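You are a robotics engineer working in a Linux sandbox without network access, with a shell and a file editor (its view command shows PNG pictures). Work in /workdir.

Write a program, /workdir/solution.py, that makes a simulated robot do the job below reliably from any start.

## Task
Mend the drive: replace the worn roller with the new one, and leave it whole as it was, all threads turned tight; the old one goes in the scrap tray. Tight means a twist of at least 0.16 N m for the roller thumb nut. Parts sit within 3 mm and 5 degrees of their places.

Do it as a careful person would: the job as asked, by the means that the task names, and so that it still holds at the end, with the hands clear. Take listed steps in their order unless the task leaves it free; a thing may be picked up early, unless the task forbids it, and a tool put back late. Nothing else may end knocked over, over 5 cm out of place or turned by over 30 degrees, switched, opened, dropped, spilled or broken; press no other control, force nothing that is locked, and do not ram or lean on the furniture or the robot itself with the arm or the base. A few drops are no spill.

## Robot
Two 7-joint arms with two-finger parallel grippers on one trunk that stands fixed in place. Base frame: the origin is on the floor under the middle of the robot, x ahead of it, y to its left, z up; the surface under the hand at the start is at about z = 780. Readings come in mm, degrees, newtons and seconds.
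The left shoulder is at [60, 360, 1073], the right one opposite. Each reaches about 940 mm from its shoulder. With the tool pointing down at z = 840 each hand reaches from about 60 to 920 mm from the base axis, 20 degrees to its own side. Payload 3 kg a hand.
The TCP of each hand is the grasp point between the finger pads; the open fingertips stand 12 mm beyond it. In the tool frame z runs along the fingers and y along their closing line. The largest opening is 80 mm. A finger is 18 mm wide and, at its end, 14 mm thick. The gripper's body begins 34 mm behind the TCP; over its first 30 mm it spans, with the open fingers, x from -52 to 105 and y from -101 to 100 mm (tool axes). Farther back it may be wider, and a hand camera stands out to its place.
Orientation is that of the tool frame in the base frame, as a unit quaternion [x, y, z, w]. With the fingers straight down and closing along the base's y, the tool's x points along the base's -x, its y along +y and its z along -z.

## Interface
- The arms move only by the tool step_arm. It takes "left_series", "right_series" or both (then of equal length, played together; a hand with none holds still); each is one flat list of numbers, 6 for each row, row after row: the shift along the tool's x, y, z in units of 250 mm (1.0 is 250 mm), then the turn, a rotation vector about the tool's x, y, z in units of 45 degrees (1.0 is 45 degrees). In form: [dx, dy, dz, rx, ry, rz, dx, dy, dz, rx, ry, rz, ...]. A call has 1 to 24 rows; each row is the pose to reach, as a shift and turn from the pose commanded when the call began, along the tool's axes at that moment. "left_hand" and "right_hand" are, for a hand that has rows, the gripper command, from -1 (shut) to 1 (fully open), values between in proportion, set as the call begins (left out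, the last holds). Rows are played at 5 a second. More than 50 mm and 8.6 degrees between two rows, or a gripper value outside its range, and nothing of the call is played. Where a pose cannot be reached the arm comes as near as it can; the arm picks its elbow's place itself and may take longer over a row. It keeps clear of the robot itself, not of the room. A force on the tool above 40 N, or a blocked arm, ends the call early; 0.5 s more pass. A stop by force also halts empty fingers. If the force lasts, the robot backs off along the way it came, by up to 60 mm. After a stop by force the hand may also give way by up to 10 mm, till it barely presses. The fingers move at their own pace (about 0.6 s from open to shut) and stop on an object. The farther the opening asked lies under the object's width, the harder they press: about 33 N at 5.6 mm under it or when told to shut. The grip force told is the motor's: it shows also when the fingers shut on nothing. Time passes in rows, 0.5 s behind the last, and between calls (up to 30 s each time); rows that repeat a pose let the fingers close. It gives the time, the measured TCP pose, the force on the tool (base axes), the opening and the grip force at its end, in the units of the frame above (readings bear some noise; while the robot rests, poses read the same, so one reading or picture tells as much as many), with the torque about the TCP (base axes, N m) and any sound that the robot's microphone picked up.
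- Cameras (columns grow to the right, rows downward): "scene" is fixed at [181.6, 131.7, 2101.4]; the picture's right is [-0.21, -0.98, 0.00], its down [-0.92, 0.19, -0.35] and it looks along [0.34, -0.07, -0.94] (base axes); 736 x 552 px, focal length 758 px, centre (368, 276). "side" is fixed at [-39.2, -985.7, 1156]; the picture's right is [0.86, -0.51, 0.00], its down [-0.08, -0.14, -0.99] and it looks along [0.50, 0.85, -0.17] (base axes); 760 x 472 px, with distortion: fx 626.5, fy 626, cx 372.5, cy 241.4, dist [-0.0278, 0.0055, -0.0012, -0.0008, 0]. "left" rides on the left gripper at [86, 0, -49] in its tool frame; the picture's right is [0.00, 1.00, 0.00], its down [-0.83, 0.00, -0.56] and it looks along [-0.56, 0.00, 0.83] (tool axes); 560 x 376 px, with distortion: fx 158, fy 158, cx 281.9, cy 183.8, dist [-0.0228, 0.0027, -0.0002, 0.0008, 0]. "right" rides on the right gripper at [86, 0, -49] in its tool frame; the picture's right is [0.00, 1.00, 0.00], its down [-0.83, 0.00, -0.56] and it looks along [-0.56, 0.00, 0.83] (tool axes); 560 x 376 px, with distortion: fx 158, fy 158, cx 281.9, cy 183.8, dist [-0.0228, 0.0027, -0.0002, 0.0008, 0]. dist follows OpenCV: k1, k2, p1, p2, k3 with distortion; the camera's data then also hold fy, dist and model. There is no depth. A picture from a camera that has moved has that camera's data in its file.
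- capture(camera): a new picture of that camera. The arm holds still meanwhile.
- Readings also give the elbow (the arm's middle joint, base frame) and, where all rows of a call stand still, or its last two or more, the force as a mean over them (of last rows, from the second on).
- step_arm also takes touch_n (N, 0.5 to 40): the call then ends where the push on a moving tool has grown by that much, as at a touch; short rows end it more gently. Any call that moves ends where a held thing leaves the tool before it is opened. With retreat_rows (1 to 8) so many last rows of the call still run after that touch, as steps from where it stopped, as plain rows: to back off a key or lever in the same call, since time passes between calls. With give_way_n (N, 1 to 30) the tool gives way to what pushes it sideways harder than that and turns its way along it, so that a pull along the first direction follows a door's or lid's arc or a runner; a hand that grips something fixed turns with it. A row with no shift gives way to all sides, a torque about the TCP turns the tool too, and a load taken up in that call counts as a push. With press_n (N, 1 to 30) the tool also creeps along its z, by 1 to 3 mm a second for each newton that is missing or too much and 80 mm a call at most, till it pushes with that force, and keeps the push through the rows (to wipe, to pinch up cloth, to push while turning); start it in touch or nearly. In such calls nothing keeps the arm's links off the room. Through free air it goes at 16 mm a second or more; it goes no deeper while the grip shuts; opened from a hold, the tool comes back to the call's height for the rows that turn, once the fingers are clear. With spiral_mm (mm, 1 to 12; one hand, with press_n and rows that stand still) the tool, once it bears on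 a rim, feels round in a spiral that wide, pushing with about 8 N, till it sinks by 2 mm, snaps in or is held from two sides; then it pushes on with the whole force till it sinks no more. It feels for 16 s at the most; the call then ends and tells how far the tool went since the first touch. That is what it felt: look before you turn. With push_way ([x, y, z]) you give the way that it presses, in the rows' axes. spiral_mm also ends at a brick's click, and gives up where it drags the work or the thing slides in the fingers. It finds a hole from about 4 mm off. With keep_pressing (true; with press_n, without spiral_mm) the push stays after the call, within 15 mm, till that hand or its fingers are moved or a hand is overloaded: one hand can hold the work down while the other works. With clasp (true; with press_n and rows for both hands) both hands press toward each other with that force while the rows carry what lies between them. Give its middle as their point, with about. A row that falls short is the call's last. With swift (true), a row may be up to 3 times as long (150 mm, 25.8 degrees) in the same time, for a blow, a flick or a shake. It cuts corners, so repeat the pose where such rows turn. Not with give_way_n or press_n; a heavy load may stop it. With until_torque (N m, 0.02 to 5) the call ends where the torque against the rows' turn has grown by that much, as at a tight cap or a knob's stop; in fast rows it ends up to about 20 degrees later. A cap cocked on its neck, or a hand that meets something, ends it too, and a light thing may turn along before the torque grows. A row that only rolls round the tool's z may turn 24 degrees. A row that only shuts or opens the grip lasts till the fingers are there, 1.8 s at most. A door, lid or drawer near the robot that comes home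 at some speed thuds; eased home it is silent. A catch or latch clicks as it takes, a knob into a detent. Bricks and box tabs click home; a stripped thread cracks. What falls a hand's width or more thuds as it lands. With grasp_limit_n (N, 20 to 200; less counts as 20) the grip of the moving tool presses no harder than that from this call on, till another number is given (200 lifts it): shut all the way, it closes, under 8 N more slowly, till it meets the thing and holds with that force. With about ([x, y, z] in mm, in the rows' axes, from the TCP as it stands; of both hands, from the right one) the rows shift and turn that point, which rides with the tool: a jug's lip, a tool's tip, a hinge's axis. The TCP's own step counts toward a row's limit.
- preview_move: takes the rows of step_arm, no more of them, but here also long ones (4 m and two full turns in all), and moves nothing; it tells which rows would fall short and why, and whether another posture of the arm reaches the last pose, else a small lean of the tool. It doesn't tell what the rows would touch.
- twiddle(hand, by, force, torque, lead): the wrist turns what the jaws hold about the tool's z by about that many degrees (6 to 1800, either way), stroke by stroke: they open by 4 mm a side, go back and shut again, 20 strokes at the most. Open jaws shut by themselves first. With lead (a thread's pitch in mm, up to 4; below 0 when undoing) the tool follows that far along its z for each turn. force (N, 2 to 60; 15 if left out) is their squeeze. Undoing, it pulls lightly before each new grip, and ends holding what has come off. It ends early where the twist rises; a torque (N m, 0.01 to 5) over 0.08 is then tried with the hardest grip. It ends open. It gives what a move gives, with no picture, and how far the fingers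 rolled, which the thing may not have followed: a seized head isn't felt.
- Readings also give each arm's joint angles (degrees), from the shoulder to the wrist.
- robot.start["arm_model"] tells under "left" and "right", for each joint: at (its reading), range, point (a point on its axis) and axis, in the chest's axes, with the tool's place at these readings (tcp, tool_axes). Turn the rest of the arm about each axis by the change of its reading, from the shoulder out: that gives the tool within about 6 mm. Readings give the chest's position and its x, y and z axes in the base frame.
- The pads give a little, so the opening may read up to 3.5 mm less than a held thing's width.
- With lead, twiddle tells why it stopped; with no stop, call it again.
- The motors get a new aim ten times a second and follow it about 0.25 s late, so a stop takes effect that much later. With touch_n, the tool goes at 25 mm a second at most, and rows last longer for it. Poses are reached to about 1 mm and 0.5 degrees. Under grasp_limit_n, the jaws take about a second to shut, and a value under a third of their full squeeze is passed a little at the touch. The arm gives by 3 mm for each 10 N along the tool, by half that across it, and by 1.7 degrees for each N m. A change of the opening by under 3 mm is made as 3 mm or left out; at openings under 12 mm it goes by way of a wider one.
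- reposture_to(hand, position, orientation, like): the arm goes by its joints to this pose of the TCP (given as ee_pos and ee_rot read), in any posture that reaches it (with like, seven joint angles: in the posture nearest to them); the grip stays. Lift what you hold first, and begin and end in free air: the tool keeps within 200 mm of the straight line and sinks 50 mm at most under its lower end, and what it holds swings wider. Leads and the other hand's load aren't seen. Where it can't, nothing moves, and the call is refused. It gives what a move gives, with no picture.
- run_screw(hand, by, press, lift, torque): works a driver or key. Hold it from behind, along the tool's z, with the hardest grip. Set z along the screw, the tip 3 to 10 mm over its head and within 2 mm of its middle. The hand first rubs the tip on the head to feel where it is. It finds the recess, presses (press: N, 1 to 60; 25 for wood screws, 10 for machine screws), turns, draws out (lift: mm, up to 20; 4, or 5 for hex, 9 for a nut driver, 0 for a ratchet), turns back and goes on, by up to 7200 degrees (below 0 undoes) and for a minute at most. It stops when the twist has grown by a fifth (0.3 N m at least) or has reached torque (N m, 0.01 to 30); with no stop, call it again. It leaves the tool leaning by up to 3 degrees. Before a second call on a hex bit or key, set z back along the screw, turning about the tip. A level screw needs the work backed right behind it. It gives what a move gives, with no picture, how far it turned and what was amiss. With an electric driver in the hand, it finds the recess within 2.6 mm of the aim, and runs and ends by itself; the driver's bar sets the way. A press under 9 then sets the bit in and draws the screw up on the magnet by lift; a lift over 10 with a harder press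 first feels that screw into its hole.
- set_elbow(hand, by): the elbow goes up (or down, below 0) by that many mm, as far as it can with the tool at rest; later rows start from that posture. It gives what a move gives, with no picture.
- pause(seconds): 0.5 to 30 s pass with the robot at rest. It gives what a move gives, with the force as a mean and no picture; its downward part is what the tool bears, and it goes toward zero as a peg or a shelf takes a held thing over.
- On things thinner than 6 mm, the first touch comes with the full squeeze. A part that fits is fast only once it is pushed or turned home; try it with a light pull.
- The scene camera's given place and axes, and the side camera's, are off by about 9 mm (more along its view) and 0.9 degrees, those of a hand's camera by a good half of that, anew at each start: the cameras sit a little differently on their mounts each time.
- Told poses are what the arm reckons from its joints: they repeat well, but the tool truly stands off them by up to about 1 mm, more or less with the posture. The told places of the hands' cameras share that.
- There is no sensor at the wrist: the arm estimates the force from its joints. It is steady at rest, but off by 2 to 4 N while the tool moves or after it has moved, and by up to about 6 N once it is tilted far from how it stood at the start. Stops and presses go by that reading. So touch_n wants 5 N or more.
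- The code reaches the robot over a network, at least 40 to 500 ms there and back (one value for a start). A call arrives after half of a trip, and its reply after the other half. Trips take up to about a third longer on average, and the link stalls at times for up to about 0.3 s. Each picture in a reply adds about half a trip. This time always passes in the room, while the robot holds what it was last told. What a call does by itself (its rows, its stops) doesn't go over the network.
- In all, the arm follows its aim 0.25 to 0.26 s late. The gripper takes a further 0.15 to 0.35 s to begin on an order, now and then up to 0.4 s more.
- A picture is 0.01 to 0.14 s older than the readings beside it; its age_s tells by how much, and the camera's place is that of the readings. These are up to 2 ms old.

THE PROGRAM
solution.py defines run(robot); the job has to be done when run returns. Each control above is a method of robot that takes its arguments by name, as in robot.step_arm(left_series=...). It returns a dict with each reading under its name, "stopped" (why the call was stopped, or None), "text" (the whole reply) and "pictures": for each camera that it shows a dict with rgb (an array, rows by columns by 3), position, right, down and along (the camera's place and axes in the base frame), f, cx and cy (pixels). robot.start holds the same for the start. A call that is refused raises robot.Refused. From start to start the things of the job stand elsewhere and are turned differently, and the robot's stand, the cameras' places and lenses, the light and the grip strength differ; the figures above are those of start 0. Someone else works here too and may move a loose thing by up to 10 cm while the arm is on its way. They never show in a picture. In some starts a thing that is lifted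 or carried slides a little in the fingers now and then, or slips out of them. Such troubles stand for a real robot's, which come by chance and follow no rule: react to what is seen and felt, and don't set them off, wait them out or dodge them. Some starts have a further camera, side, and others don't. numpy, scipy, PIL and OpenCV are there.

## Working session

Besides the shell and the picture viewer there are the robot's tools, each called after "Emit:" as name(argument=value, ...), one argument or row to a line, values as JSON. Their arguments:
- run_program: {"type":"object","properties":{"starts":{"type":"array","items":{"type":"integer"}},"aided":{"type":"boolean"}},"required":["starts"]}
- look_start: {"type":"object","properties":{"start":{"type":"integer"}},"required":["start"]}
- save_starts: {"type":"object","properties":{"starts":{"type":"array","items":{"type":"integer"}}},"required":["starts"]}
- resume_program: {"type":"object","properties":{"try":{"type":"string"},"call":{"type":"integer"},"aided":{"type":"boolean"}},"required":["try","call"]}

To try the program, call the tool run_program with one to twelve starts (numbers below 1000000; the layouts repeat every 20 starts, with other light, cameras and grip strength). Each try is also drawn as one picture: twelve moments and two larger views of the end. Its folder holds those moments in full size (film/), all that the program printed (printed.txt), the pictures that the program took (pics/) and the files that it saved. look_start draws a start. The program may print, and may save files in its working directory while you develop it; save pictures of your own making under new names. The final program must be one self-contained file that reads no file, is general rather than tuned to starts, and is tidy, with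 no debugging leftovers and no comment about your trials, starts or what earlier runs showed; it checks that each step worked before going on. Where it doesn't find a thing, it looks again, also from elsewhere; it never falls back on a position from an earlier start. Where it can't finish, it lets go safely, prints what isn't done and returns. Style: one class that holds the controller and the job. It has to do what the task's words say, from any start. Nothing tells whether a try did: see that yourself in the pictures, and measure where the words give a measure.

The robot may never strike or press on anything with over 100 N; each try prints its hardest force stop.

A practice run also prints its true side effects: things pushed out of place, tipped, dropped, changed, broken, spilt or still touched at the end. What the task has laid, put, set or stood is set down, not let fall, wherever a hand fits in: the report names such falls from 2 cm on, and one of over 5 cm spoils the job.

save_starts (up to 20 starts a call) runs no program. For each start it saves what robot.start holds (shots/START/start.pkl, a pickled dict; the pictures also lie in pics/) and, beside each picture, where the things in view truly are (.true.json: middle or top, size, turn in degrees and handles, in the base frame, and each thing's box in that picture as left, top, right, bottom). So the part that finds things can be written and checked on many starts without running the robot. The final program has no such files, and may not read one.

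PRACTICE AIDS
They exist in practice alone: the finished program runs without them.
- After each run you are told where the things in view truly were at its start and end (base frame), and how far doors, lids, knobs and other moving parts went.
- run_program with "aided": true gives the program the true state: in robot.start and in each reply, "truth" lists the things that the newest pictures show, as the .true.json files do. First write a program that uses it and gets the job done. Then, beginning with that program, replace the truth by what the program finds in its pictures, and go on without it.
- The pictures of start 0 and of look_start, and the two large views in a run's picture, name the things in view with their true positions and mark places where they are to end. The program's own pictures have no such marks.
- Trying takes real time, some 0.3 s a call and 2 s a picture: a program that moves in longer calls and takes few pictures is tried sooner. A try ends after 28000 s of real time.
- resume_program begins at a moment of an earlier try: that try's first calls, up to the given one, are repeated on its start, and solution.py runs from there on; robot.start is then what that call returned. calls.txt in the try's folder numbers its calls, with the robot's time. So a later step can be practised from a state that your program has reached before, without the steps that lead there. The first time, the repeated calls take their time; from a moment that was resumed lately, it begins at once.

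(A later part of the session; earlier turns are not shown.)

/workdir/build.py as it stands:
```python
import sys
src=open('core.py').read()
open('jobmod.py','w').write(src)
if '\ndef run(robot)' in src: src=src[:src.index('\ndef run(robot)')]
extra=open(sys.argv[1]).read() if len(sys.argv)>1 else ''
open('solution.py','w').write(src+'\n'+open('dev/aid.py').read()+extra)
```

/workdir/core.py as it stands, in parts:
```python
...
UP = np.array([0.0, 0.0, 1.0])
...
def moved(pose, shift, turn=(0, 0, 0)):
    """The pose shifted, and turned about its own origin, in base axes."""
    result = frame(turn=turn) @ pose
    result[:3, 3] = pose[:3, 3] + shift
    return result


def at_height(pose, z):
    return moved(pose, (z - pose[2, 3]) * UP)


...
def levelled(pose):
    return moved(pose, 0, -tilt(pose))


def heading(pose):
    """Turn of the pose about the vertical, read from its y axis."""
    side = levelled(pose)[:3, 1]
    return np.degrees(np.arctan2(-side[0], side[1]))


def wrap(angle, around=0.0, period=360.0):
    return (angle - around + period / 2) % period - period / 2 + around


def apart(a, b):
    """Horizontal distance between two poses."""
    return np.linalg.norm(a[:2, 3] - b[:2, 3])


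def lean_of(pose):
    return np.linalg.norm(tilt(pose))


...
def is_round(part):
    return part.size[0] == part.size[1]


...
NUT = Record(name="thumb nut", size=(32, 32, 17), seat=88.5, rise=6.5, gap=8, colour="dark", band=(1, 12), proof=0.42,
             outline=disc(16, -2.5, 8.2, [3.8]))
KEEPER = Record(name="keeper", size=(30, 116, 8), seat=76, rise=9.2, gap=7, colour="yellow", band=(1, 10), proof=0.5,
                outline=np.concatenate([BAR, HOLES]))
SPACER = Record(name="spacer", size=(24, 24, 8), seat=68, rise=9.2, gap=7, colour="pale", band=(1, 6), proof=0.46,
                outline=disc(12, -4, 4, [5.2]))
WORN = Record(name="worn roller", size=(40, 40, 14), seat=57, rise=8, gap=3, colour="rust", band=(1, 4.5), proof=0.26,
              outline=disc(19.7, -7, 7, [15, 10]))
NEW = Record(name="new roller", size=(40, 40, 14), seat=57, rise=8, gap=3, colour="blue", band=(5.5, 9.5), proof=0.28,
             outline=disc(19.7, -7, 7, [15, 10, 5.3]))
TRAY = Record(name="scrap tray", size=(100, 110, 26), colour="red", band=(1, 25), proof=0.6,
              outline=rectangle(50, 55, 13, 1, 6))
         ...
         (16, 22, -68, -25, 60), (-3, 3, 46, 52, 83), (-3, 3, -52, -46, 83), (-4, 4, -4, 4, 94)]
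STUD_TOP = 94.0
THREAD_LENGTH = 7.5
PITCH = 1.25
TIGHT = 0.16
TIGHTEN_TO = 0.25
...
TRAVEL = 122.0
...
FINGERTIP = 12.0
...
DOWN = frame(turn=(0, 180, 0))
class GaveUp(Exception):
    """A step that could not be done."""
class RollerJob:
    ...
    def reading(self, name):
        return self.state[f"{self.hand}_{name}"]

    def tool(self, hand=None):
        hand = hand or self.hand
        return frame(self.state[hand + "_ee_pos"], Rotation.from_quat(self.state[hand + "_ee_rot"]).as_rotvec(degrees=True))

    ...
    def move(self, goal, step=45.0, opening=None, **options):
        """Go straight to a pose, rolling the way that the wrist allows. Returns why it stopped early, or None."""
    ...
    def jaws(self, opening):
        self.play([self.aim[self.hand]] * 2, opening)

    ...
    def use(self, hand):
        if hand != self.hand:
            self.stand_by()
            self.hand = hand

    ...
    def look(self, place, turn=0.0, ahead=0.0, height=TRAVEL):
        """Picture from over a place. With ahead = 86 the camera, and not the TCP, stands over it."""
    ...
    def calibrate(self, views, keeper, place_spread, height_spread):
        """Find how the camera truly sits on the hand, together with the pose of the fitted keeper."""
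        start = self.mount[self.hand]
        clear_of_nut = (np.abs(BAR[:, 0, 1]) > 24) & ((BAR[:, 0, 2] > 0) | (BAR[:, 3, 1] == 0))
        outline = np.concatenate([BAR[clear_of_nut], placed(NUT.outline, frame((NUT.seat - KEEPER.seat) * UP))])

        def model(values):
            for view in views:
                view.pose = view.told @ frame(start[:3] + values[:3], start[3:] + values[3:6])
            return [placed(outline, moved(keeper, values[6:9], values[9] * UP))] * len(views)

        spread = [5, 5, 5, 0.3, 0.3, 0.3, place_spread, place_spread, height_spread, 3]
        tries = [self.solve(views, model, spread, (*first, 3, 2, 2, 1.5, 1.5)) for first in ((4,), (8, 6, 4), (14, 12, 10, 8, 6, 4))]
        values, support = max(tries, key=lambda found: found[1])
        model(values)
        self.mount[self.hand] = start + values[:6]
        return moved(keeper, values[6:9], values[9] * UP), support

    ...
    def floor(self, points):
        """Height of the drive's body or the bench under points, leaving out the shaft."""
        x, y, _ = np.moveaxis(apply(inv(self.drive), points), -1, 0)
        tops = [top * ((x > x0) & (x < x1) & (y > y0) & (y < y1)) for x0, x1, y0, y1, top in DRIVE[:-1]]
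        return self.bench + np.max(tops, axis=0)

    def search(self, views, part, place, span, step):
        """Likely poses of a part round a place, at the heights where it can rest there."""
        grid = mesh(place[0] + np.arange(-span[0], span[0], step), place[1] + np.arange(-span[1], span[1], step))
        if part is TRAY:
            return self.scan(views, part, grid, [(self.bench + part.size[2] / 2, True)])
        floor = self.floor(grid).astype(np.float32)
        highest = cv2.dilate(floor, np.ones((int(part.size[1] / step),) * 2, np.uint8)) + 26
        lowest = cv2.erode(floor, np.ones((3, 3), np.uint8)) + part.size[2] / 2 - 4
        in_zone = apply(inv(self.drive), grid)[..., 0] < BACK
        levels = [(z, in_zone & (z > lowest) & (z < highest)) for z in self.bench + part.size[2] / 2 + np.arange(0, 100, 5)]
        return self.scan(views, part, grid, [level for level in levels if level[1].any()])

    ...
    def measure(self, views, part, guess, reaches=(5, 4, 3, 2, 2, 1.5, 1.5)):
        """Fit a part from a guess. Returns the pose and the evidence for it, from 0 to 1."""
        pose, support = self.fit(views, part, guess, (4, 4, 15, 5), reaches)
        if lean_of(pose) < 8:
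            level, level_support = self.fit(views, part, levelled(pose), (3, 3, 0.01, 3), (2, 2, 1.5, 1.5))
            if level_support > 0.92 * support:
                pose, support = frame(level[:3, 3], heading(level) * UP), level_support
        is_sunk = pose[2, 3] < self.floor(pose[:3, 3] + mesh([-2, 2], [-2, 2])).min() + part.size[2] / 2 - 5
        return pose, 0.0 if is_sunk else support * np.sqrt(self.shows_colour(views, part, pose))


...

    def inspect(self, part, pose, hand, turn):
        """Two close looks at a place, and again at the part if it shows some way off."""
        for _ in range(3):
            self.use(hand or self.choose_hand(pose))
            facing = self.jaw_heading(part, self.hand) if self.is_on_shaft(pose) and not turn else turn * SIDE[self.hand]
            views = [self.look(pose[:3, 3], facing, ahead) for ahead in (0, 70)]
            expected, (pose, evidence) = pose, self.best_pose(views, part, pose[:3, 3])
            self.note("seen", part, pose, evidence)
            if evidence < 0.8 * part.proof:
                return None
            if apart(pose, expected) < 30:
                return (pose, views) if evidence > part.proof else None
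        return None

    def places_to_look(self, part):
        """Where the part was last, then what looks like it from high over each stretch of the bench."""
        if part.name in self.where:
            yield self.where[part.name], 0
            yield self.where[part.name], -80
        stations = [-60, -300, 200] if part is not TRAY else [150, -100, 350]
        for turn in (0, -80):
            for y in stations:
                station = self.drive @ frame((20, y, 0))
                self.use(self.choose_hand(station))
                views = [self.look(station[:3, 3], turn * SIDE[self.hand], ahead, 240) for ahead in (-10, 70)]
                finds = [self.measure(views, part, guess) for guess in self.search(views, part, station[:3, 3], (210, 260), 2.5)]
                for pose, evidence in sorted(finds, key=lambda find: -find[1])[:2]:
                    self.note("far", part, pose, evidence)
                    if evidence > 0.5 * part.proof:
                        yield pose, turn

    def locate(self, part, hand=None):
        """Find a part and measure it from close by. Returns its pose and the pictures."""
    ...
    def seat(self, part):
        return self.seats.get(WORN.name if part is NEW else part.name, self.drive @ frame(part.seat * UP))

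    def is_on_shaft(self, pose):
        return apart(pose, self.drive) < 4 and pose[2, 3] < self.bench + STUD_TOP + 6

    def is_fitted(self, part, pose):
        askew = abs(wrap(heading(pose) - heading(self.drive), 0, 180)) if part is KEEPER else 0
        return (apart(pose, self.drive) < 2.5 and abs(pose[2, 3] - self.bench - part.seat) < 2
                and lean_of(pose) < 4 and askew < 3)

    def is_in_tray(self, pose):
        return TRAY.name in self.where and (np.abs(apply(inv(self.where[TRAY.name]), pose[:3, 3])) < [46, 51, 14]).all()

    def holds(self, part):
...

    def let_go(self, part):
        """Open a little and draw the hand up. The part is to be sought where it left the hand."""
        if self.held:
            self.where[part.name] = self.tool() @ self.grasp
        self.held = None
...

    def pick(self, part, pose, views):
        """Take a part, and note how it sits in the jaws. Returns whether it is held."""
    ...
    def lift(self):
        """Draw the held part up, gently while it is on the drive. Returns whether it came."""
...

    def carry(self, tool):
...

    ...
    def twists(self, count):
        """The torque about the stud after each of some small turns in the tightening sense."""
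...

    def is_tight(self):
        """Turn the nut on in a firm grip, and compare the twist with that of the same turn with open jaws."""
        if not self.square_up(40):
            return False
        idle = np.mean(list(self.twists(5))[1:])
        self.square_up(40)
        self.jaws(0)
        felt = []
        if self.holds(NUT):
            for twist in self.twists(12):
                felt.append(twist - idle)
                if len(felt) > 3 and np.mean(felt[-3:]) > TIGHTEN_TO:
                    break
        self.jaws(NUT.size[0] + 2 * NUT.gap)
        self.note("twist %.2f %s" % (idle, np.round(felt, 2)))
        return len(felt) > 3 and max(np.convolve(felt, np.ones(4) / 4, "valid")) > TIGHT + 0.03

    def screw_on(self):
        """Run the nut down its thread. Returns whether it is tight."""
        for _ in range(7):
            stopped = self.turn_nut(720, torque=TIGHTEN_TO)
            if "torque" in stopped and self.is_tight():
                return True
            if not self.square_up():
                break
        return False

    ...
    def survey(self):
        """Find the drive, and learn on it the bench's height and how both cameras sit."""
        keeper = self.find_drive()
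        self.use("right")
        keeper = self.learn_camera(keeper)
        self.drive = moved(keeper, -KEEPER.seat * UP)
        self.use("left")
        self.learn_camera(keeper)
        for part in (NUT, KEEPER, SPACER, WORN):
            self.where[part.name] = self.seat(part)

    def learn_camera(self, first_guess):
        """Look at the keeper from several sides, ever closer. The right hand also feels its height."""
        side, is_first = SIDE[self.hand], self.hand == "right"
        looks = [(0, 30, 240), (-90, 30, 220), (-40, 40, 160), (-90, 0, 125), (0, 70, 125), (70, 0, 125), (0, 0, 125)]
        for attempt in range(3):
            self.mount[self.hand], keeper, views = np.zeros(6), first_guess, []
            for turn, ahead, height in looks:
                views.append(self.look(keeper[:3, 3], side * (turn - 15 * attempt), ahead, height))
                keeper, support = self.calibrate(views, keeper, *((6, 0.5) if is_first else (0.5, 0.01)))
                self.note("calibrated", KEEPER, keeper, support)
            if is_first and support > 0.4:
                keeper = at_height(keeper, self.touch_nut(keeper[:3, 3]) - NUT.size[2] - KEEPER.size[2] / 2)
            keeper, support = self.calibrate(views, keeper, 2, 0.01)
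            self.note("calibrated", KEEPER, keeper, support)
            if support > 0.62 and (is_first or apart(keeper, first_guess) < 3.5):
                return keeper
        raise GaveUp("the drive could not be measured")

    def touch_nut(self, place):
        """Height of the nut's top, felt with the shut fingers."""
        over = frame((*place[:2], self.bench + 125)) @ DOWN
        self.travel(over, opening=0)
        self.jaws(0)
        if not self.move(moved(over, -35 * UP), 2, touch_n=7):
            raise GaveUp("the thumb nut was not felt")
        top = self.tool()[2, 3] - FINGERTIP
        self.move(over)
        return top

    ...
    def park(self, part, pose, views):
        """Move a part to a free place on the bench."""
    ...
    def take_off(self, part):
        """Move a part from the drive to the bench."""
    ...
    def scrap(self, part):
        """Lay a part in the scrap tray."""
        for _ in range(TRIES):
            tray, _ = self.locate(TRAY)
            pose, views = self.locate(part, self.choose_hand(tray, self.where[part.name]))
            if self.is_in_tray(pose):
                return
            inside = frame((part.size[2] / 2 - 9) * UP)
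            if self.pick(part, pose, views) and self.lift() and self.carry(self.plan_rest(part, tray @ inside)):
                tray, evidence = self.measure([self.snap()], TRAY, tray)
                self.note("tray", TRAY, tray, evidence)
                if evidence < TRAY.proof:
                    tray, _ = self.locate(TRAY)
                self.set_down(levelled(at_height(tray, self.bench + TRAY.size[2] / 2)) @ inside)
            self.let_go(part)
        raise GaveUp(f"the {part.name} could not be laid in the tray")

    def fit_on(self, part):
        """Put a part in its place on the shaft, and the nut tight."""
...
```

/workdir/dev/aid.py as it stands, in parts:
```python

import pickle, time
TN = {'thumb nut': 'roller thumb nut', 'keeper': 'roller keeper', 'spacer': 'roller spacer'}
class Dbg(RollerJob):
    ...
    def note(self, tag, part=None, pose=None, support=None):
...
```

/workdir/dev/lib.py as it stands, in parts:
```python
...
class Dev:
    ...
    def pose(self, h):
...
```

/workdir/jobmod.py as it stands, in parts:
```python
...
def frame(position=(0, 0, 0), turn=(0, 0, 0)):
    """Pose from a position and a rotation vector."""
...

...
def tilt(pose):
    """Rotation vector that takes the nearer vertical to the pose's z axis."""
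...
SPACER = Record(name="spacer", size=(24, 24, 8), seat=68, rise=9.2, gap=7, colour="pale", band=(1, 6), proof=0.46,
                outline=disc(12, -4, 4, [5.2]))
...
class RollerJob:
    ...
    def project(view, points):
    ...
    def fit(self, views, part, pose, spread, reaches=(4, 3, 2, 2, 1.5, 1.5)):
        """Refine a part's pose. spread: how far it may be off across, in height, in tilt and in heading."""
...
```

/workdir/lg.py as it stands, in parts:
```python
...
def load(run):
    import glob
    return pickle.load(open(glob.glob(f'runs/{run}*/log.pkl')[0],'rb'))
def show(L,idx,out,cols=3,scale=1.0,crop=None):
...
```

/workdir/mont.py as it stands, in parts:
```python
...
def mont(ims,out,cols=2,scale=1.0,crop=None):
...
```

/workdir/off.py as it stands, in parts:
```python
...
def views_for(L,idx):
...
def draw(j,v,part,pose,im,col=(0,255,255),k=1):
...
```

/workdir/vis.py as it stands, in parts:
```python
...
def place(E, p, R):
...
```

```bash
cd /workdir; grep -E "twist|twiddle|spiral|STOP" runs/011_start3/notes.txt | cut -c1-260; grep -E "calibrated|bar" runs/011_start18/notes.txt | cut -c1-170; awk '$1>495 && $1<640' runs/011_start12/notes.txt | cut -c1-200
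```

```text
 171 #19 r twiddle | tcp [700.6, 0.8, 878.9] w48.4 ['fingers rolled: -720.0', 'strokes: 6']
 236 #20 r twiddle | tcp [700.9, 0.5, 882.6] w48.4 ['fingers rolled: -720.0', 'strokes: 5']
 300 #21 r twiddle | tcp [701.1, 0.5, 890.3] w31.4 ['fingers rolled: -720.0', 'strokes: 5', 'stopped: it has come off its thread and is still held']
   STOP t=349 right [700.8, 0.6, 902.9] 19.3 stopped in row 8 (right hand): the held thing left the tool; the commanded pose is now the measured one
   STOP t=599 right [701.1, 0.5, 858.0] 23.0 stopped in row 3 (right hand): it sank and bears again, or is held from two sides; the commanded pose is now t
 599 #69 r spiral | tcp [701.1, 0.5, 858.0] w23.0 ['the right tool went since the first touch: [-0.5, -0.9, -13.1]', 'stopped in row 3 (right hand): it sank and bears again, or is held from two sides; the commanded pose is now the measured one']
   STOP t=632 right [702.8, -287.4, 904.5] 11.5 stopped in row 5 (right hand): the held thing left the tool; the commanded pose is now the measured one
 757 #88 r twiddle | tcp [700.8, 0.4, 882.0] w48.4 ['fingers rolled: 720.0', 'strokes: 5']
 813 #89 r twiddle | tcp [701.1, 0.6, 879.0] w48.4 ['fingers rolled: 720.0', 'strokes: 5']
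 876 #90 r twiddle | tcp [700.6, 0.3, 877.6] w49.0 ['fingers rolled: 673.0', 'strokes: 6', 'stopped: the twist at the wrist rose to the torque asked for']
 900 #92 r twist -0.07 [0.38 0.57 0.47 0.38] | tcp [700.9, 0.7, 876.6] w47.9
   6 #0 r bar keeper [758. -50. 856.] h-0.0 t0.0 q0.57 | true [751 -50 856] -90.0 0 | tcp [759.5, -61.1, 1090.0] w80.1
   8 #1 r calibrated keeper [759.6 -50.5 856. ] h0.1 t0.0 q0.72 | true [751 -50 856] -90.0 0 | tcp [775.6, -55.6, 1020.0] w80.1 mount [ 0.33 -1.41  0.12  0.02 -0.02 -0.02
  11 #2 r calibrated keeper [750.9 -49.2 856. ] h0.2 t0.0 q0.75 | true [751 -50 856] -90.0 0 | tcp [759.7, -20.4, 999.4] w80.1 mount [ 1.58 -8.02 -4.82  0.16 -0.01 -0.02]
  14 #3 r calibrated keeper [750.7 -49.2 856. ] h0.2 t0.0 q0.76 | true [751 -50 856] -90.0 0 | tcp [774.7, -26.7, 939.7] w80.1 mount [ 2.04 -6.88 -4.8   0.47 -0.09 -0.1 ]
  17 #4 r calibrated keeper [750.7 -49.2 856. ] h0.1 t0.0 q0.78 | true [751 -50 856] -90.0 0 | tcp [750.6, -48.8, 904.6] w80.1 mount [ 1.93 -6.64 -4.51  0.59 -0.09  0.02]
  21 #5 r calibrated keeper [750.5 -49.3 856. ] h-0.1 t0.0 q0.78 | true [751 -50 856] -90.0 0 | tcp [792.2, -60.8, 904.9] w80.1 mount [ 2.37 -6.75 -4.77  0.59 -0.22  0.08
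  25 #6 r calibrated keeper [750.4 -49.2 856. ] h-0.1 t0.0 q0.79 | true [751 -50 856] -90.0 0 | tcp [749.8, -49.3, 905.1] w80.1 mount [ 2.67 -6.9  -5.07  0.5  -0.29  0.11
  28 #7 r calibrated keeper [750.4 -49.2 856. ] h-0.2 t0.0 q0.81 | true [751 -50 856] -90.0 0 | tcp [750.9, -49.2, 905.1] w80.1 mount [ 2.81 -6.93 -5.13  0.48 -0.35  0.15
  34 #7 r calibrated keeper [750.4 -49.2 856.1] h-0.2 t0.0 q0.81 | true [751 -50 856] -90.0 0 | tcp [750.1, -49.7, 903.9] w0.0 mount [ 2.86 -6.87 -5.21  0.48 -0.37  0.18]
  45 #8 l calibrated keeper [750.5 -49.1 856.1] h-0.1 t0.0 q0.75 | true [751 -50 856] -90.0 0 | tcp [735.6, -23.6, 1020.5] w80.1 mount [-1.5   1.71 -6.12 -0.02 -0.04 -0.0
  49 #9 l calibrated keeper [750.  -49.7 856.1] h0.2 t0.0 q0.76 | true [751 -50 856] -90.0 0 | tcp [718.6, -60.2, 1000.7] w80.1 mount [-2.17  0.9  -6.75 -0.09  0.03 -0.19
  52 #10 l calibrated keeper [749.9 -49.8 856.1] h0.2 t0.0 q0.79 | true [751 -50 856] -90.0 0 | tcp [734.7, -48.1, 940.3] w80.1 mount [-1.94  1.13 -6.52 -0.04 -0.04 -0.26
  54 #11 l calibrated keeper [749.9 -50.  856.1] h0.1 t0.0 q0.81 | true [751 -50 856] -90.0 0 | tcp [740.5, -44.1, 905.2] w80.1 mount [-2.61  1.08 -6.64 -0.08  0.06 -0.1 
  58 #12 l calibrated keeper [749.9 -50.4 856.1] h-0.0 t0.0 q0.82 | true [751 -50 856] -90.0 0 | tcp [756.2, -15.7, 904.8] w80.1 mount [-2.15  1.84 -6.56  0.08 -0.13 -0.0
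  62 #13 l calibrated keeper [750.  -50.6 856.1] h-0.1 t0.0 q0.81 | true [751 -50 856] -90.0 0 | tcp [740.2, -44.6, 905.5] w80.1 mount [-1.7   2.1  -6.54  0.12 -0.29  0.0
  65 #14 l calibrated keeper [750.  -50.6 856.1] h-0.2 t0.0 q0.82 | true [751 -50 856] -90.0 0 | tcp [739.8, -44.6, 905.0] w80.1 mount [-1.52  2.12 -6.58  0.13 -0.36  0.0
  65 #14 l calibrated keeper [750.  -50.6 856.1] h-0.3 t0.0 q0.82 | true [751 -50 856] -90.0 0 | tcp [739.8, -44.6, 905.0] w80.1 mount [-1.43  2.13 -6.56  0.13 -0.39  0.1
 504 #63 r in hand new roller [650.7 -50.2 864.3] h0.3 t0.5 q0.66 | true [651 -50 863] 91.0 1 | tcp [651.5, -50.3, 871.6] w39.7
 513 #63 r spiral | tcp [651.7, -50.2, 845.3] w39.7 ['the right tool went since the first touch: [0.3, 0.3, -0.3]', 'stopped in row 3 (right hand): it sank and bears again, or is held from two sides; 
 514 #64 r in hand new roller [650.8 -50.1 837.6] h0.1 t1.0 q0.63 | true [651 -50 837] 91.0 0 | tcp [651.7, -50.2, 845.4] w39.7
 520 #66 r seen new roller [651.8 -50.2 837.1] h0.1 t0.0 q0.67 | true [651 -50 837] 91.0 0 | tcp [720.5, -49.6, 901.9] w79.7
 526 #68 r seen spacer [ 672.5 -298.   784.3] h0.5 t0.0 q0.88 | true [ 672 -298  784] -90.0 0 | tcp [742.6, -298.6, 901.9] w79.7
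 526 #68 r plan spacer [ 672.5 -298.   793.5] h10.5 t0.0 q40.00 | true [ 672 -298  784] -90.0 0 | tcp [742.6, -298.6, 901.9] w79.7
 530 #69 r hover spacer [ 672.5 -297.9  784.3] h0.5 t0.0 q0.87 | true [ 672 -298  784] -90.0 0 | tcp [672.1, -297.8, 811.5] w39.7
 534 #70 r held spacer [ 672.6 -297.4  784.3] h0.5 t0.0 q0.81 | true [ 672 -298  784] -90.0 0 | tcp [672.2, -297.6, 794.1] w22.6
 545 #71 r in hand spacer [651.3 -49.5 848.8] h-9.3 t0.5 q0.69 | true [651 -50 848] -99.0 1 | tcp [650.8, -49.7, 858.1] w22.6
 552 #73 r seen spacer [651.2 -49.7 849.1] h-9.3 t10.9 q0.67 | true [651 -50 848] -100.0 0 | tcp [720.4, -49.6, 902.5] w79.7
 555 #74 r plan spacer [649.2 -49.8 859.8] h0.8 t0.5 q40.00 | true [651 -50 848] -100.0 0 | tcp [711.2, -269.8, 1000.5] w79.7
 559 #75 r hover spacer [651.2 -49.7 849.4] h-9.3 t10.9 q0.70 | true [651 -50 848] -100.0 0 | tcp [649.4, -50.0, 878.0] w39.7
 563 #76 r held spacer [651.5 -49.2 849.4] h-9.3 t10.9 q0.51 | true [651 -50 848] -100.0 0 | tcp [649.6, -50.1, 860.1] w22.6
 580 #78 r seen spacer [ 672.  -301.3  784.3] h0.0 t0.0 q0.89 | true [ 672 -301  784] -100.0 0 | tcp [742.0, -300.0, 902.2] w79.7
 580 #78 r plan spacer [ 672.  -301.3  793.5] h0.0 t0.0 q40.00 | true [ 672 -301  784] -100.0 0 | tcp [742.0, -300.0, 902.2] w79.7
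 584 #79 r hover spacer [ 672.  -301.2  784.4] h0.0 t0.0 q0.88 | true [ 672 -301  784] -100.0 0 | tcp [672.3, -301.4, 811.6] w39.7
 588 #80 r held spacer [ 672.1 -300.9  784.4] h0.0 t0.0 q0.80 | true [ 672 -301  784] -100.0 0 | tcp [672.5, -301.2, 793.5] w22.9
 601 #81 r in hand spacer [650.9 -50.1 849. ] h0.3 t0.4 q0.68 | true [651 -50 848] -100.0 0 | tcp [651.2, -50.3, 857.3] w22.9
 608 #83 r seen spacer [651.4 -50.2 848.9] h0.3 t10.5 q0.68 | true [651 -50 848] -100.0 0 | tcp [720.8, -50.2, 902.7] w80.0
 611 #84 r plan spacer [649.4 -50.5 859.5] h10.3 t0.0 q40.00 | true [651 -50 848] -100.0 0 | tcp [711.2, -270.3, 1000.7] w80.0
 615 #85 r hover spacer [651.3 -50.2 849. ] h0.3 t10.7 q0.68 | true [651 -50 848] -100.0 0 | tcp [649.4, -50.0, 876.7] w40.0
 619 #86 r held spacer [651.5 -50.  849. ] h0.3 t11.0 q0.56 | true [651 -50 848] -100.0 0 | tcp [649.4, -50.8, 859.8] w22.3
 636 #88 r seen spacer [ 670.8 -300.8  784.5] h-10.0 t0.0 q0.88 | true [ 671 -301  784] -110.0 0 | tcp [741.5, -300.9, 902.8] w80.0
 636 #88 r plan spacer [ 670.8 -300.8  793.7] h-0.0 t0.0 q40.00 | true [ 671 -301  784] -110.0 0 | tcp [741.5, -300.9, 902.8] w80.0
```

```bash
cd /workdir && sed -i "s#runs/{run}\*/log.pkl#runs/{run.replace(\"_\",\"_start\")}/log.pkl' if '_' in run else f'runs/{run}*/log.pkl#" lg.py && cat >> off.py <<'EOF'
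def crop(j,v,part,pose,raw,half=40,k=5,extra=None):
    im=cv2.resize(cv2.cvtColor(raw,cv2.COLOR_RGB2BGR),None,fx=k,fy=k,interpolation=cv2.INTER_CUBIC)
    if pose is not None and part is not None: draw(j,v,part,pose,im,(0,255,255),k)
    if extra is not None: draw(j,v,part,extra,im,(0,0,255),k)
    c=(j.project(v,pose[None,:3,3])[0]*k).astype(int); im=np.pad(im,((half*k,)*2,(half*k,)*2,(0,0)))
    c=np.clip(c,0,[im.shape[1]-2*half*k,im.shape[0]-2*half*k])
    return im[c[1]:c[1]+2*half*k,c[0]:c[0]+2*half*k]
EOF
cat > t6.py <<'EOF'
from off import *
from mont import mont
L=lg.load('011_12'); idx=[72,73]
j,vs=views_for(L,idx); p=[n for n in L[73]['notes'] if n[0]=='seen'][0][2]
lv,s=j.fit(vs,SPACER,frame([651,-50,848]),(3,3,.01,3)); print(lv[:3,3],s,j.fit(vs,SPACER,p,(.01,.01,.01,3))[1],tilt(p))
ims=[crop(j,v,SPACER,q,L[i]['pic']['rgb'],36,7) for q in (p,lv) for v,i in zip(vs,idx)]
mont(ims,'v/a.png',2)
EOF
python t6.py
```

```text
[650.50477926 -49.63237242 849.91251664] 0.7309096262306375 0.7423401671862463 [  0.63655468 -10.85236681   0.        ]
```

View /workdir/v/a.png

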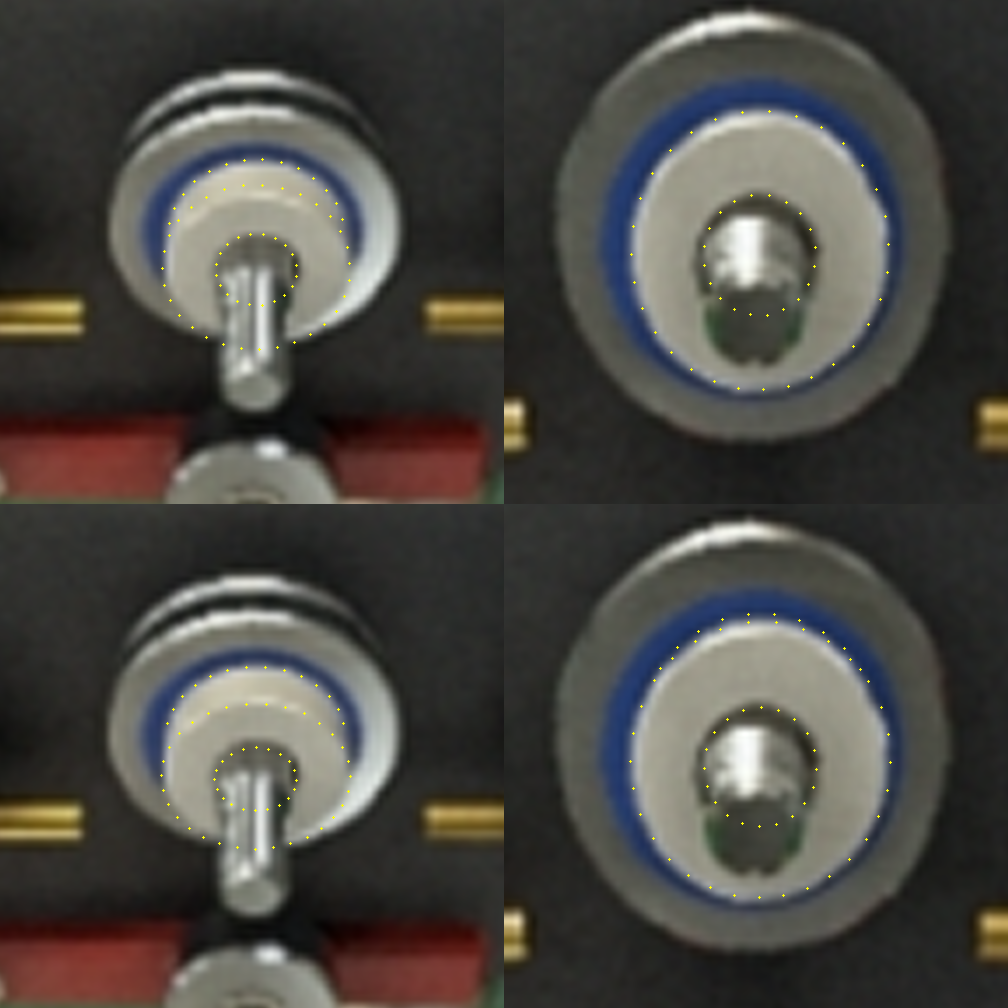

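```bash
cd /workdir && cat > summ.py <<'EOF'
import sys,re,glob,numpy as np,collections
def summ(d,verbose=True):
    lines=open(d+'/notes.txt').read().split('\n'); ev=collections.defaultdict(list); out=[]; picks=collections.Counter()
    for l in lines:
        m=re.match(r'\s*(\d+) #(\d+) (\w) (seen|far|hover|held|in hand|stud|tray|moved|plan) ([a-z ]+) \[(.*?)\] h(\S+) t(\S+) q(\S+)(?: \| true \[(.*?)\] (\S+) (\S+))?',l)
        if not m:
            if 'STOP' in l or 'twist ' in l or 'spiral' in l: out.append(re.sub(r'; the commanded.*','',l)[:170])
            continue
        tag,part=m[4],m[5]; p=np.array(m[6].split(),float); q=float(m[9])
        if tag=='plan': picks[part]+=1; continue
        err=p-np.array(m[10].split(),float) if m[10] else np.zeros(3)
        if tag=='seen': ev[part].append(q)
        bad=np.linalg.norm(err[:2])>1.6 or abs(err[2])>1.8 or tag in('far','moved') or float(m[8])>3 or (m[12] and float(m[12])>3)
        if bad: out.append(l.split(' | tcp')[0][:150])
    print('==',d,'picks',dict(picks)); print('   evidence',{k:(min(v),max(v)) for k,v in ev.items()})
    for l in out[:int(sys.argv[2]) if len(sys.argv)>2 else 25]: print(l)
for d in sorted(glob.glob(f'runs/{sys.argv[1]}*')): summ(d)
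EOF
python summ.py 011 14
```

```text
== runs/011_start12 picks {'thumb nut': 1, 'keeper': 1, 'spacer': 13, 'worn roller': 1, 'new roller': 2}
   evidence {'thumb nut': (0.73, 0.91), 'keeper': (0.82, 0.97), 'spacer': (0.66, 0.89), 'scrap tray': (0.86, 0.88), 'worn roller': (0.61, 0.69), 'new roller': (0.67, 0.89)}
 399 #40 r far scrap tray [639.8 134.2 794.6] h0.3 t0.0 q0.92 | true [640 135 793] -90.0 0
 446 #53 r far new roller [584.1 -25.3 789.3] h0.0 t11.3 q0.81 | true [584 -25 790] 90.0 10
 451 #55 r seen new roller [584.7 -25.2 790.7] h0.0 t12.7 q0.89 | true [584 -25 790] 90.0 10
 459 #57 r hover new roller [584.7 -25.2 790.4] h-0.1 t12.2 q0.84 | true [584 -25 790] 90.0 10
 463 #58 r held new roller [585.1 -25.1 790.4] h-0.1 t11.7 q0.71 | true [584 -25 790] 90.0 10
   STOP t=513 right [651.7, -50.2, 845.3] 39.7 stopped in row 3 (right hand): it sank and bears again, or is held from two sides
 513 #63 r spiral | tcp [651.7, -50.2, 845.3] w39.7 ['the right tool went since the first touch: [0.3, 0.3, -0.3]', 'stopped in row 3 (right hand): it sank and bears agai
 552 #73 r seen spacer [651.2 -49.7 849.1] h-9.3 t10.9 q0.67 | true [651 -50 848] -100.0 0
 559 #75 r hover spacer [651.2 -49.7 849.4] h-9.3 t10.9 q0.70 | true [651 -50 848] -100.0 0
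 563 #76 r held spacer [651.5 -49.2 849.4] h-9.3 t10.9 q0.51 | true [651 -50 848] -100.0 0
 608 #83 r seen spacer [651.4 -50.2 848.9] h0.3 t10.5 q0.68 | true [651 -50 848] -100.0 0
 615 #85 r hover spacer [651.3 -50.2 849. ] h0.3 t10.7 q0.68 | true [651 -50 848] -100.0 0
 619 #86 r held spacer [651.5 -50.  849. ] h0.3 t11.0 q0.56 | true [651 -50 848] -100.0 0
 663 #93 r seen spacer [651.3 -50.5 848.9] h-3.0 t10.7 q0.66 | true [651 -50 848] -110.0 0
== runs/011_start18 picks {'thumb nut': 2, 'keeper': 2, 'spacer': 3, 'worn roller': 1, 'new roller': 1}
   evidence {'thumb nut': (0.76, 0.92), 'keeper': (0.82, 0.96), 'spacer': (0.62, 0.87), 'scrap tray': (0.84, 0.9), 'worn roller': (0.54, 0.68), 'new roller': (0.61, 0.86)}
 357 #31 r seen keeper [ 752.2 -336.3  783.8] h-0.3 t0.0 q0.85 | true [ 752 -338  784] -90.0 0
 400 #40 l far scrap tray [739.4  73.1 792.9] h-0.4 t0.0 q0.23 | true [740 135 793] -90.0 0
 400 #40 l far scrap tray [739.1 195.1 789.8] h-0.6 t8.9 q0.17 | true [740 135 793] -90.0 0
 410 #42 r far scrap tray [739.   59.5 794.8] h-1.8 t0.0 q0.22 | true [740 135 793] -90.0 0
 410 #42 r far scrap tray [705.5 109.9 793.3] h-89.8 t0.0 q0.19 | true [740 135 793] -90.0 0
 420 #44 l far scrap tray [739.6 137.3 792.9] h0.3 t3.9 q0.84 | true [740 135 793] -90.0 0
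 443 #51 l tray scrap tray [738.4 134.5 791.5] h-0.4 t0.0 q0.78 | true [740 135 793] -90.0 0
 470 #57 r far new roller [ 702.8 -195.5  785.1] h0.0 t0.0 q0.82 | true [ 703 -197  787] 83.0 0
 475 #59 r seen new roller [ 702.9 -195.4  785.9] h0.0 t0.0 q0.86 | true [ 703 -197  787] 83.0 0
 479 #60 r hover new roller [ 702.8 -195.2  786.3] h0.0 t0.0 q0.83 | true [ 703 -197  787] 83.0 0
   STOP t=519 right [786.2, -149.9, 902.1] 0.0 stopped in row 4 (right hand): the held thing left the tool
 525 #70 r seen spacer [ 773.3 -149.6  782.1] h-0.0 t0.0 q0.85 | true [ 773 -151  784] -1.0 180
 531 #71 r hover spacer [ 772.5 -149.6  784.1] h-0.0 t0.0 q0.84 | true [ 773 -151  784] -1.0 180
 535 #72 r held spacer [ 772.4 -149.   784.1] h-0.0 t0.0 q0.74 | true [ 773 -151  784] -1.0 180
== runs/011_start3 picks {'thumb nut': 2, 'keeper': 4, 'spacer': 2, 'worn roller': 1, 'new roller': 1}
   evidence {'thumb nut': (0.64, 0.91), 'keeper': (0.66, 0.88), 'spacer': (0.56, 0.86), 'scrap tray': (0.85, 0.86), 'worn roller': (0.57, 0.69), 'new roller': (0.57, 0.8)}
 329 #25 r seen keeper [701.3  -0.  858.2] h0.1 t0.0 q0.75 | true [701   0 856] -90.0 0
   STOP t=349 right [700.8, 0.6, 902.9] 19.3 stopped in row 8 (right hand): the held thing left the tool
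 405 #37 r seen spacer [7.013e+02 5.000e-01 8.489e+02] h1.9 t9.4 q0.60 | true [701   0 848] -90.0 0
 417 #39 r hover spacer [7.013e+02 4.000e-01 8.497e+02] h2.0 t8.5 q0.64 | true [701   0 848] -90.0 0
 422 #40 r held spacer [7.018e+02 5.000e-01 8.497e+02] h2.0 t7.9 q0.50 | true [701  -1 848] -90.0 0
 457 #44 l far scrap tray [690.1 184.1 795.3] h0.1 t0.0 q0.91 | true [690 185 793] -90.0 0
 487 #51 l tray scrap tray [688.5 184.3 793. ] h-0.2 t0.0 q0.81 | true [690 185 793] -90.0 0
 521 #57 r far new roller [603.1  20.  793.6] h0.0 t0.0 q0.77 | true [603  22 787] 98.0 0
   STOP t=599 right [701.1, 0.5, 858.0] 23.0 stopped in row 3 (right hand): it sank and bears again, or is held from two sides
 599 #69 r spiral | tcp [701.1, 0.5, 858.0] w23.0 ['the right tool went since the first touch: [-0.5, -0.9, -13.1]', 'stopped in row 3 (right hand): it sank and bears aga
 600 #70 r in hand spacer [700.8   0.  849.9] h-90.2 t0.3 q0.58 | true [701   0 848] -131.0 0
   STOP t=632 right [702.8, -287.4, 904.5] 11.5 stopped in row 5 (right hand): the held thing left the tool
 675 #83 r seen keeper [7.007e+02 3.000e-01 8.580e+02] h0.2 t0.0 q0.79 | true [701   0 856] -90.0 0
 876 #90 r twiddle | tcp [700.6, 0.3, 877.6] w49.0 ['fingers rolled: 673.0', 'strokes: 6', 'stopped: the twist at the wrist rose to the torque asked for']
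```

```bash
cd /workdir && grep -E "r calibrated" runs/011_start3/notes.txt | tail -2 | cut -c1-190;  grep -E "r calibrated" runs/011_start12/notes.txt | tail -1 | cut -c1-190; awk '$1>325 && $1<395 || $1>615 && $1<680 || /STOP/' runs/011_start3/notes.txt | cut -c1-150; grep -n "touch_n" runs/011_start3/calls.txt | head -2 | cut -c1-300; sed -n 28,36p runs/011_start3/calls.txt | cut -c1-250
```

```text
  36 #7 r calibrated keeper [7.011e+02 4.000e-01 8.561e+02] h0.2 t0.0 q0.74 | true [701   0 856] -90.0 0 | tcp [700.7, 0.5, 904.9] w80.1 mount [-3.81 -1.91 19.4  -0.36  0.42 -0.16]
  44 #7 r calibrated keeper [7.011e+02 4.000e-01 8.574e+02] h0.2 t0.0 q0.74 | true [701   0 856] -90.0 0 | tcp [701.0, 1.0, 904.7] w0.0 mount [-3.82 -1.19 18.34 -0.36  0.42 -0.16]
  34 #7 r calibrated keeper [650.9 -50.2 856.7] h0.2 t0.0 q0.82 | true [651 -50 856] -90.0 0 | tcp [650.5, -50.3, 904.7] w0.0 mount [ -0.76   1.8  -16.8   -0.18   0.04  -0.14]
 329 #25 r seen keeper [701.3  -0.  858.2] h0.1 t0.0 q0.75 | true [701   0 856] -90.0 0 | tcp [700.2, 70.9, 903.5] w80.1
 335 #26 r plan keeper [701.3  -0.  867.4] h90.1 t0.0 q44.00 | true [701   0 856] -90.0 0 | tcp [760.4, -219.8, 1001.2] w80.1
 341 #27 r hover keeper [7.011e+02 3.000e-01 8.575e+02] h0.0 t0.0 q0.76 | true [701   0 856] -90.0 0 | tcp [700.6, 0.5, 885.5] w44.0
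 346 #28 r held keeper [701.5  -0.  857.5] h0.1 t0.0 q0.71 | true [701   0 856] -90.0 0 | tcp [701.2, 0.3, 866.5] w29.4
   STOP t=349 right [700.8, 0.6, 902.9] 19.3 stopped in row 8 (right hand): the held thing left the tool; the commanded pose is now the measured one
 358 #30 r seen keeper [ 7.013e+02 -3.000e-01  8.572e+02] h0.1 t0.0 q0.66 | true [701  -1 856] -90.0 0 | tcp [765.7, -2.1, 903.3] w80.1
 366 #31 r plan keeper [ 7.013e+02 -3.000e-01  8.664e+02] h90.1 t0.0 q44.00 | true [701  -1 856] -90.0 0 | tcp [761.6, -219.6, 1001.0] w80.1
 371 #32 r hover keeper [ 7.014e+02 -1.000e-01  8.575e+02] h0.1 t0.0 q0.78 | true [701  -1 856] -90.0 0 | tcp [701.9, -0.3, 884.2] w44.0
 377 #33 r held keeper [701.   -0.  857.5] h0.0 t0.0 q0.75 | true [701  -1 856] -90.0 0 | tcp [700.8, -0.2, 867.0] w29.1
   STOP t=599 right [701.1, 0.5, 858.0] 23.0 stopped in row 3 (right hand): it sank and bears again, or is held from two sides; the commanded pose is 
 617 #74 r seen keeper [ 702.8 -288.2  785.5] h0.6 t0.0 q0.87 | true [ 702 -288  784] -90.0 0 | tcp [773.1, -288.2, 903.2] w80.1
 617 #74 r plan keeper [ 702.8 -288.2  794.7] h90.6 t0.0 q46.00 | true [ 702 -288  784] -90.0 0 | tcp [773.1, -288.2, 903.2] w80.1
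 624 #75 r hover keeper [ 702.8 -288.   785.6] h0.5 t0.0 q0.93 | true [ 702 -288  784] -90.0 0 | tcp [703.1, -287.9, 812.6] w45.9
 630 #76 r held keeper [ 703.7 -287.6  785.5] h0.5 t0.0 q0.79 | true [ 703 -288  784] -90.0 0 | tcp [703.3, -288.2, 794.4] w29.1
   STOP t=632 right [702.8, -287.4, 904.5] 11.5 stopped in row 5 (right hand): the held thing left the tool; the commanded pose is now the measured on
 641 #78 r seen keeper [ 703.5 -287.2  785.4] h1.3 t0.0 q0.87 | true [ 703 -287  784] -89.0 0 | tcp [773.0, -286.7, 903.7] w80.1
 641 #78 r plan keeper [ 703.5 -287.2  794.6] h91.3 t0.0 q46.00 | true [ 703 -287  784] -89.0 0 | tcp [773.0, -286.7, 903.7] w80.1
 648 #79 r hover keeper [ 703.4 -287.3  785.5] h1.2 t0.0 q0.90 | true [ 703 -287  784] -89.0 0 | tcp [703.8, -287.0, 812.3] w45.9
 654 #80 r held keeper [ 703.2 -286.8  785.5] h1.1 t0.0 q0.84 | true [ 703 -287  784] -89.0 0 | tcp [702.9, -286.6, 794.6] w29.1
 666 #81 r in hand keeper [7.015e+02 2.000e-01 8.575e+02] h0.0 t0.3 q0.69 | true [701   0 856] -90.0 0 | tcp [701.5, 0.4, 866.5] w29.1
 675 #83 r seen keeper [7.007e+02 3.000e-01 8.580e+02] h0.2 t0.0 q0.79 | true [701   0 856] -90.0 0 | tcp [700.9, 69.4, 902.6] w80.1
28 43.1 s step_arm
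29 44.1 s step_arm
30 45.9 s step_arm
31 49.1 s step_arm
32 52.6 s step_arm
33 53.7 s step_arm
34 54.0 s capture
35 57.4 s step_arm
36 58.5 s step_arm
```

```bash
cd /workdir && cat > ed.py <<'EOF'
class Ed:
    def __init__(s,f='core.py'): s.f=f; s.s=open(f).read()
    def sub(s,a,b):
        assert s.s.count(a)==1,(s.s.count(a),a)
        s.s=s.s.replace(a,b)
    def between(s,a,b,new):
        i=s.s.index(a); j=s.s.index(b,i) if b else len(s.s)
        s.s=s.s[:i]+new+s.s[j:]
    def save(s): open(s.f,'w').write(s.s)
EOF
python - <<'EOF'
from ed import Ed
e=Ed()
e.between('        if lean_of(pose) < 8:','        is_sunk','''        if lean_of(pose) < 20:
            level, level_support = self.fit(views, part, levelled(pose), (3, 3, 0.01, 3), (3, 2, 2, 1.5, 1.5))
            rest = self.rest_height(part, level)
            if abs(level[2, 3] - rest) < 3:
                level, level_support = self.fit(views, part, at_height(level, rest), (3, 0.4, 0.01, 3), (2, 1.5, 1.5))
            if level_support > (0.85 if abs(level[2, 3] - rest) < 2 else 0.95) * support:
                pose, support = frame(level[:3, 3], heading(level) * UP), level_support
''')
e.sub('''    def search(self''','''    def rest_height(self, part, pose):
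        """The height at which the part's middle would be if it lay flat at this place."""
        if part is TRAY:
            return self.bench + part.size[2] / 2
        if self.is_on_shaft(pose):
            return self.bench + part.seat
        return self.floor(pose[:3, 3]) + part.size[2] / 2 + (TRAY_FLOOR if self.is_in_tray(pose) else 0)

    def search(self''')
e.sub('STUD_TOP = 94.0\n','STUD_TOP = 94.0\nTRAY_FLOOR = 4.0\n')
e.sub("inside = frame((part.size[2] / 2 - 9) * UP)","inside = frame((TRAY_FLOOR + (part.size[2] - TRAY.size[2]) / 2) * UP)")
e.between('    def is_fitted(self','    def is_in_tray','''    def is_fitted(self, part, pose):
        askew = 0 if is_round(part) else max(abs(wrap(heading(pose) - heading(self.drive), 0, 180)), lean_of(pose))
        return apart(pose, self.drive) < 2.5 and abs(pose[2, 3] - self.bench - part.seat) < (2 if part is NUT else 3) and askew < 3

''')
e.sub('''        top = self.tool()[2, 3] - FINGERTIP
''','''        self.note("touch %s" % self.reading("force"))
        self.move(moved(self.tool(), -3 * UP), 1.5)
        self.note("press %s" % self.reading("force"))
        top = self.tool()[2, 3] - FINGERTIP
''')
e.sub('spread = [5, 5, 5, 0.3','spread = [5, 5, 10, 0.3')
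e.sub('seat=76, rise=9.2','seat=76, rise=8.5'); e.sub('seat=68, rise=9.2','seat=68, rise=8.7')
e.sub('''        self.use("left")
        self.learn_camera(keeper)
        for part in (NUT, KEEPER, SPACER, WORN):
            self.where[part.name] = self.seat(part)
''','''        for part in (NUT, KEEPER, SPACER, WORN):
            self.where[part.name] = self.seat(part)
        for part in (NEW, TRAY):
            pose, evidence = self.glance(views[:3], part, keeper[:3, 3])[0]
            if evidence > 0.7 * part.proof:
                self.where[part.name] = pose
        self.use("left")
        self.learn_camera(keeper)
''')
e.sub('keeper = self.learn_camera(keeper)','keeper, views = self.learn_camera(keeper)')
e.sub('''                return keeper
''','''                return keeper, views
''')
e.sub('''                finds = [self.measure(views, part, guess) for guess in self.search(views, part, station[:3, 3], (210, 260), 2.5)]
                for pose, evidence in sorted(finds, key=lambda find: -find[1])[:2]:
''','''                for pose, evidence in self.glance(views, part, station[:3, 3])[:2]:
''')
e.sub('''    def inspect(self''','''    def glance(self, views, part, place):
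        """Poses of a part on a wide stretch round a place, with their evidence, the best first."""
        guesses = self.search(views, part, place, (210, 340), 2.5) + [frame(place)]
        return sorted((self.measure(views, part, guess) for guess in guesses), key=lambda find: -find[1])

    def inspect(self''')
e.between('        felt = []\n','    def screw_on','''        felt = [0.0]
        if self.holds(NUT):
            for twist in self.twists(12):
                felt.append(twist - idle)
                if min(felt[-2:]) > TIGHTEN_TO:
                    break
        self.jaws(NUT.size[0] + 2 * NUT.gap)
        self.note("twist %.2f %s" % (idle, np.round(felt, 2)))
        return min(felt[-2:]) > TIGHTEN_TO or np.mean(felt[-6:]) > TIGHT + 0.04

''')
e.save()
a=Ed('dev/aid.py'); a.sub("import pickle, time","import pickle, time\nnp.set_printoptions(suppress=True)"); a.save()
EOF
python build.py
cat > dev/drop.py <<'EOF'

class Drop(Dbg):
    """Practice: let parts go over the drive, then recover them."""
    def drop(self, part, rng):
        pose, views = self.locate(part)
        if self.hand == 'right' and lean_of(pose) < 1 and self.pick(part, pose, views) and self.lift():
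            r = rng.uniform(8, 85); a = rng.uniform(-150, -40)
            at = self.drive @ frame((r*np.cos(np.radians(a)), r*np.sin(np.radians(a)), TRAVEL), (rng.uniform(0, 90))*UP) @ DOWN
            self.carry(at)
            self.note('DROP at %s' % (at[:3, 3]-self.drive[:3, 3]).round())
            self.let_go(part); self.robot.pause(seconds=1.5)
            self.look(self.drive[:3, 3], 0, 30, 260)
            self.note('LANDED', part, self.where[part.name], 0)
        else:
            self.let_go(part)
    def ready(self, part):
        for _ in range(6):
            pose, views = self.locate(part)
            if pose[2, 3] < self.bench+part.size[2]/2+2 and lean_of(pose) < 1 and self.hand == 'right': return
            self.park(part, pose, views)
        raise GaveUp('not ready')
    def practise(self, part, n, rng):
        for k in range(n):
            self.drop(part, rng); self.ready(part); self.note('RECOVERED')
def run(robot):
    job = Drop(robot); rng = np.random.default_rng(int(robot.start['right_ee_pos'][0]*10))
    try:
        job.survey()
        for part in (NUT, KEEPER, SPACER): job.take_off(part)
        job.scrap(WORN)
        order = [NEW, SPACER, KEEPER, NUT]
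        for part in order:
            try:
                job.practise(part, 4, rng)
                if part is not NUT: job.fit_on(part)
            except GaveUp as e:
                job.note('GAVEUP %s' % e); print('gave up', part.name, e)
                if job.held: job.let_go(job.held)
    finally:
        pickle.dump(job.log, open('log.pkl', 'wb'))
EOF
python build.py dev/drop.py
```

```text
(no output)
```

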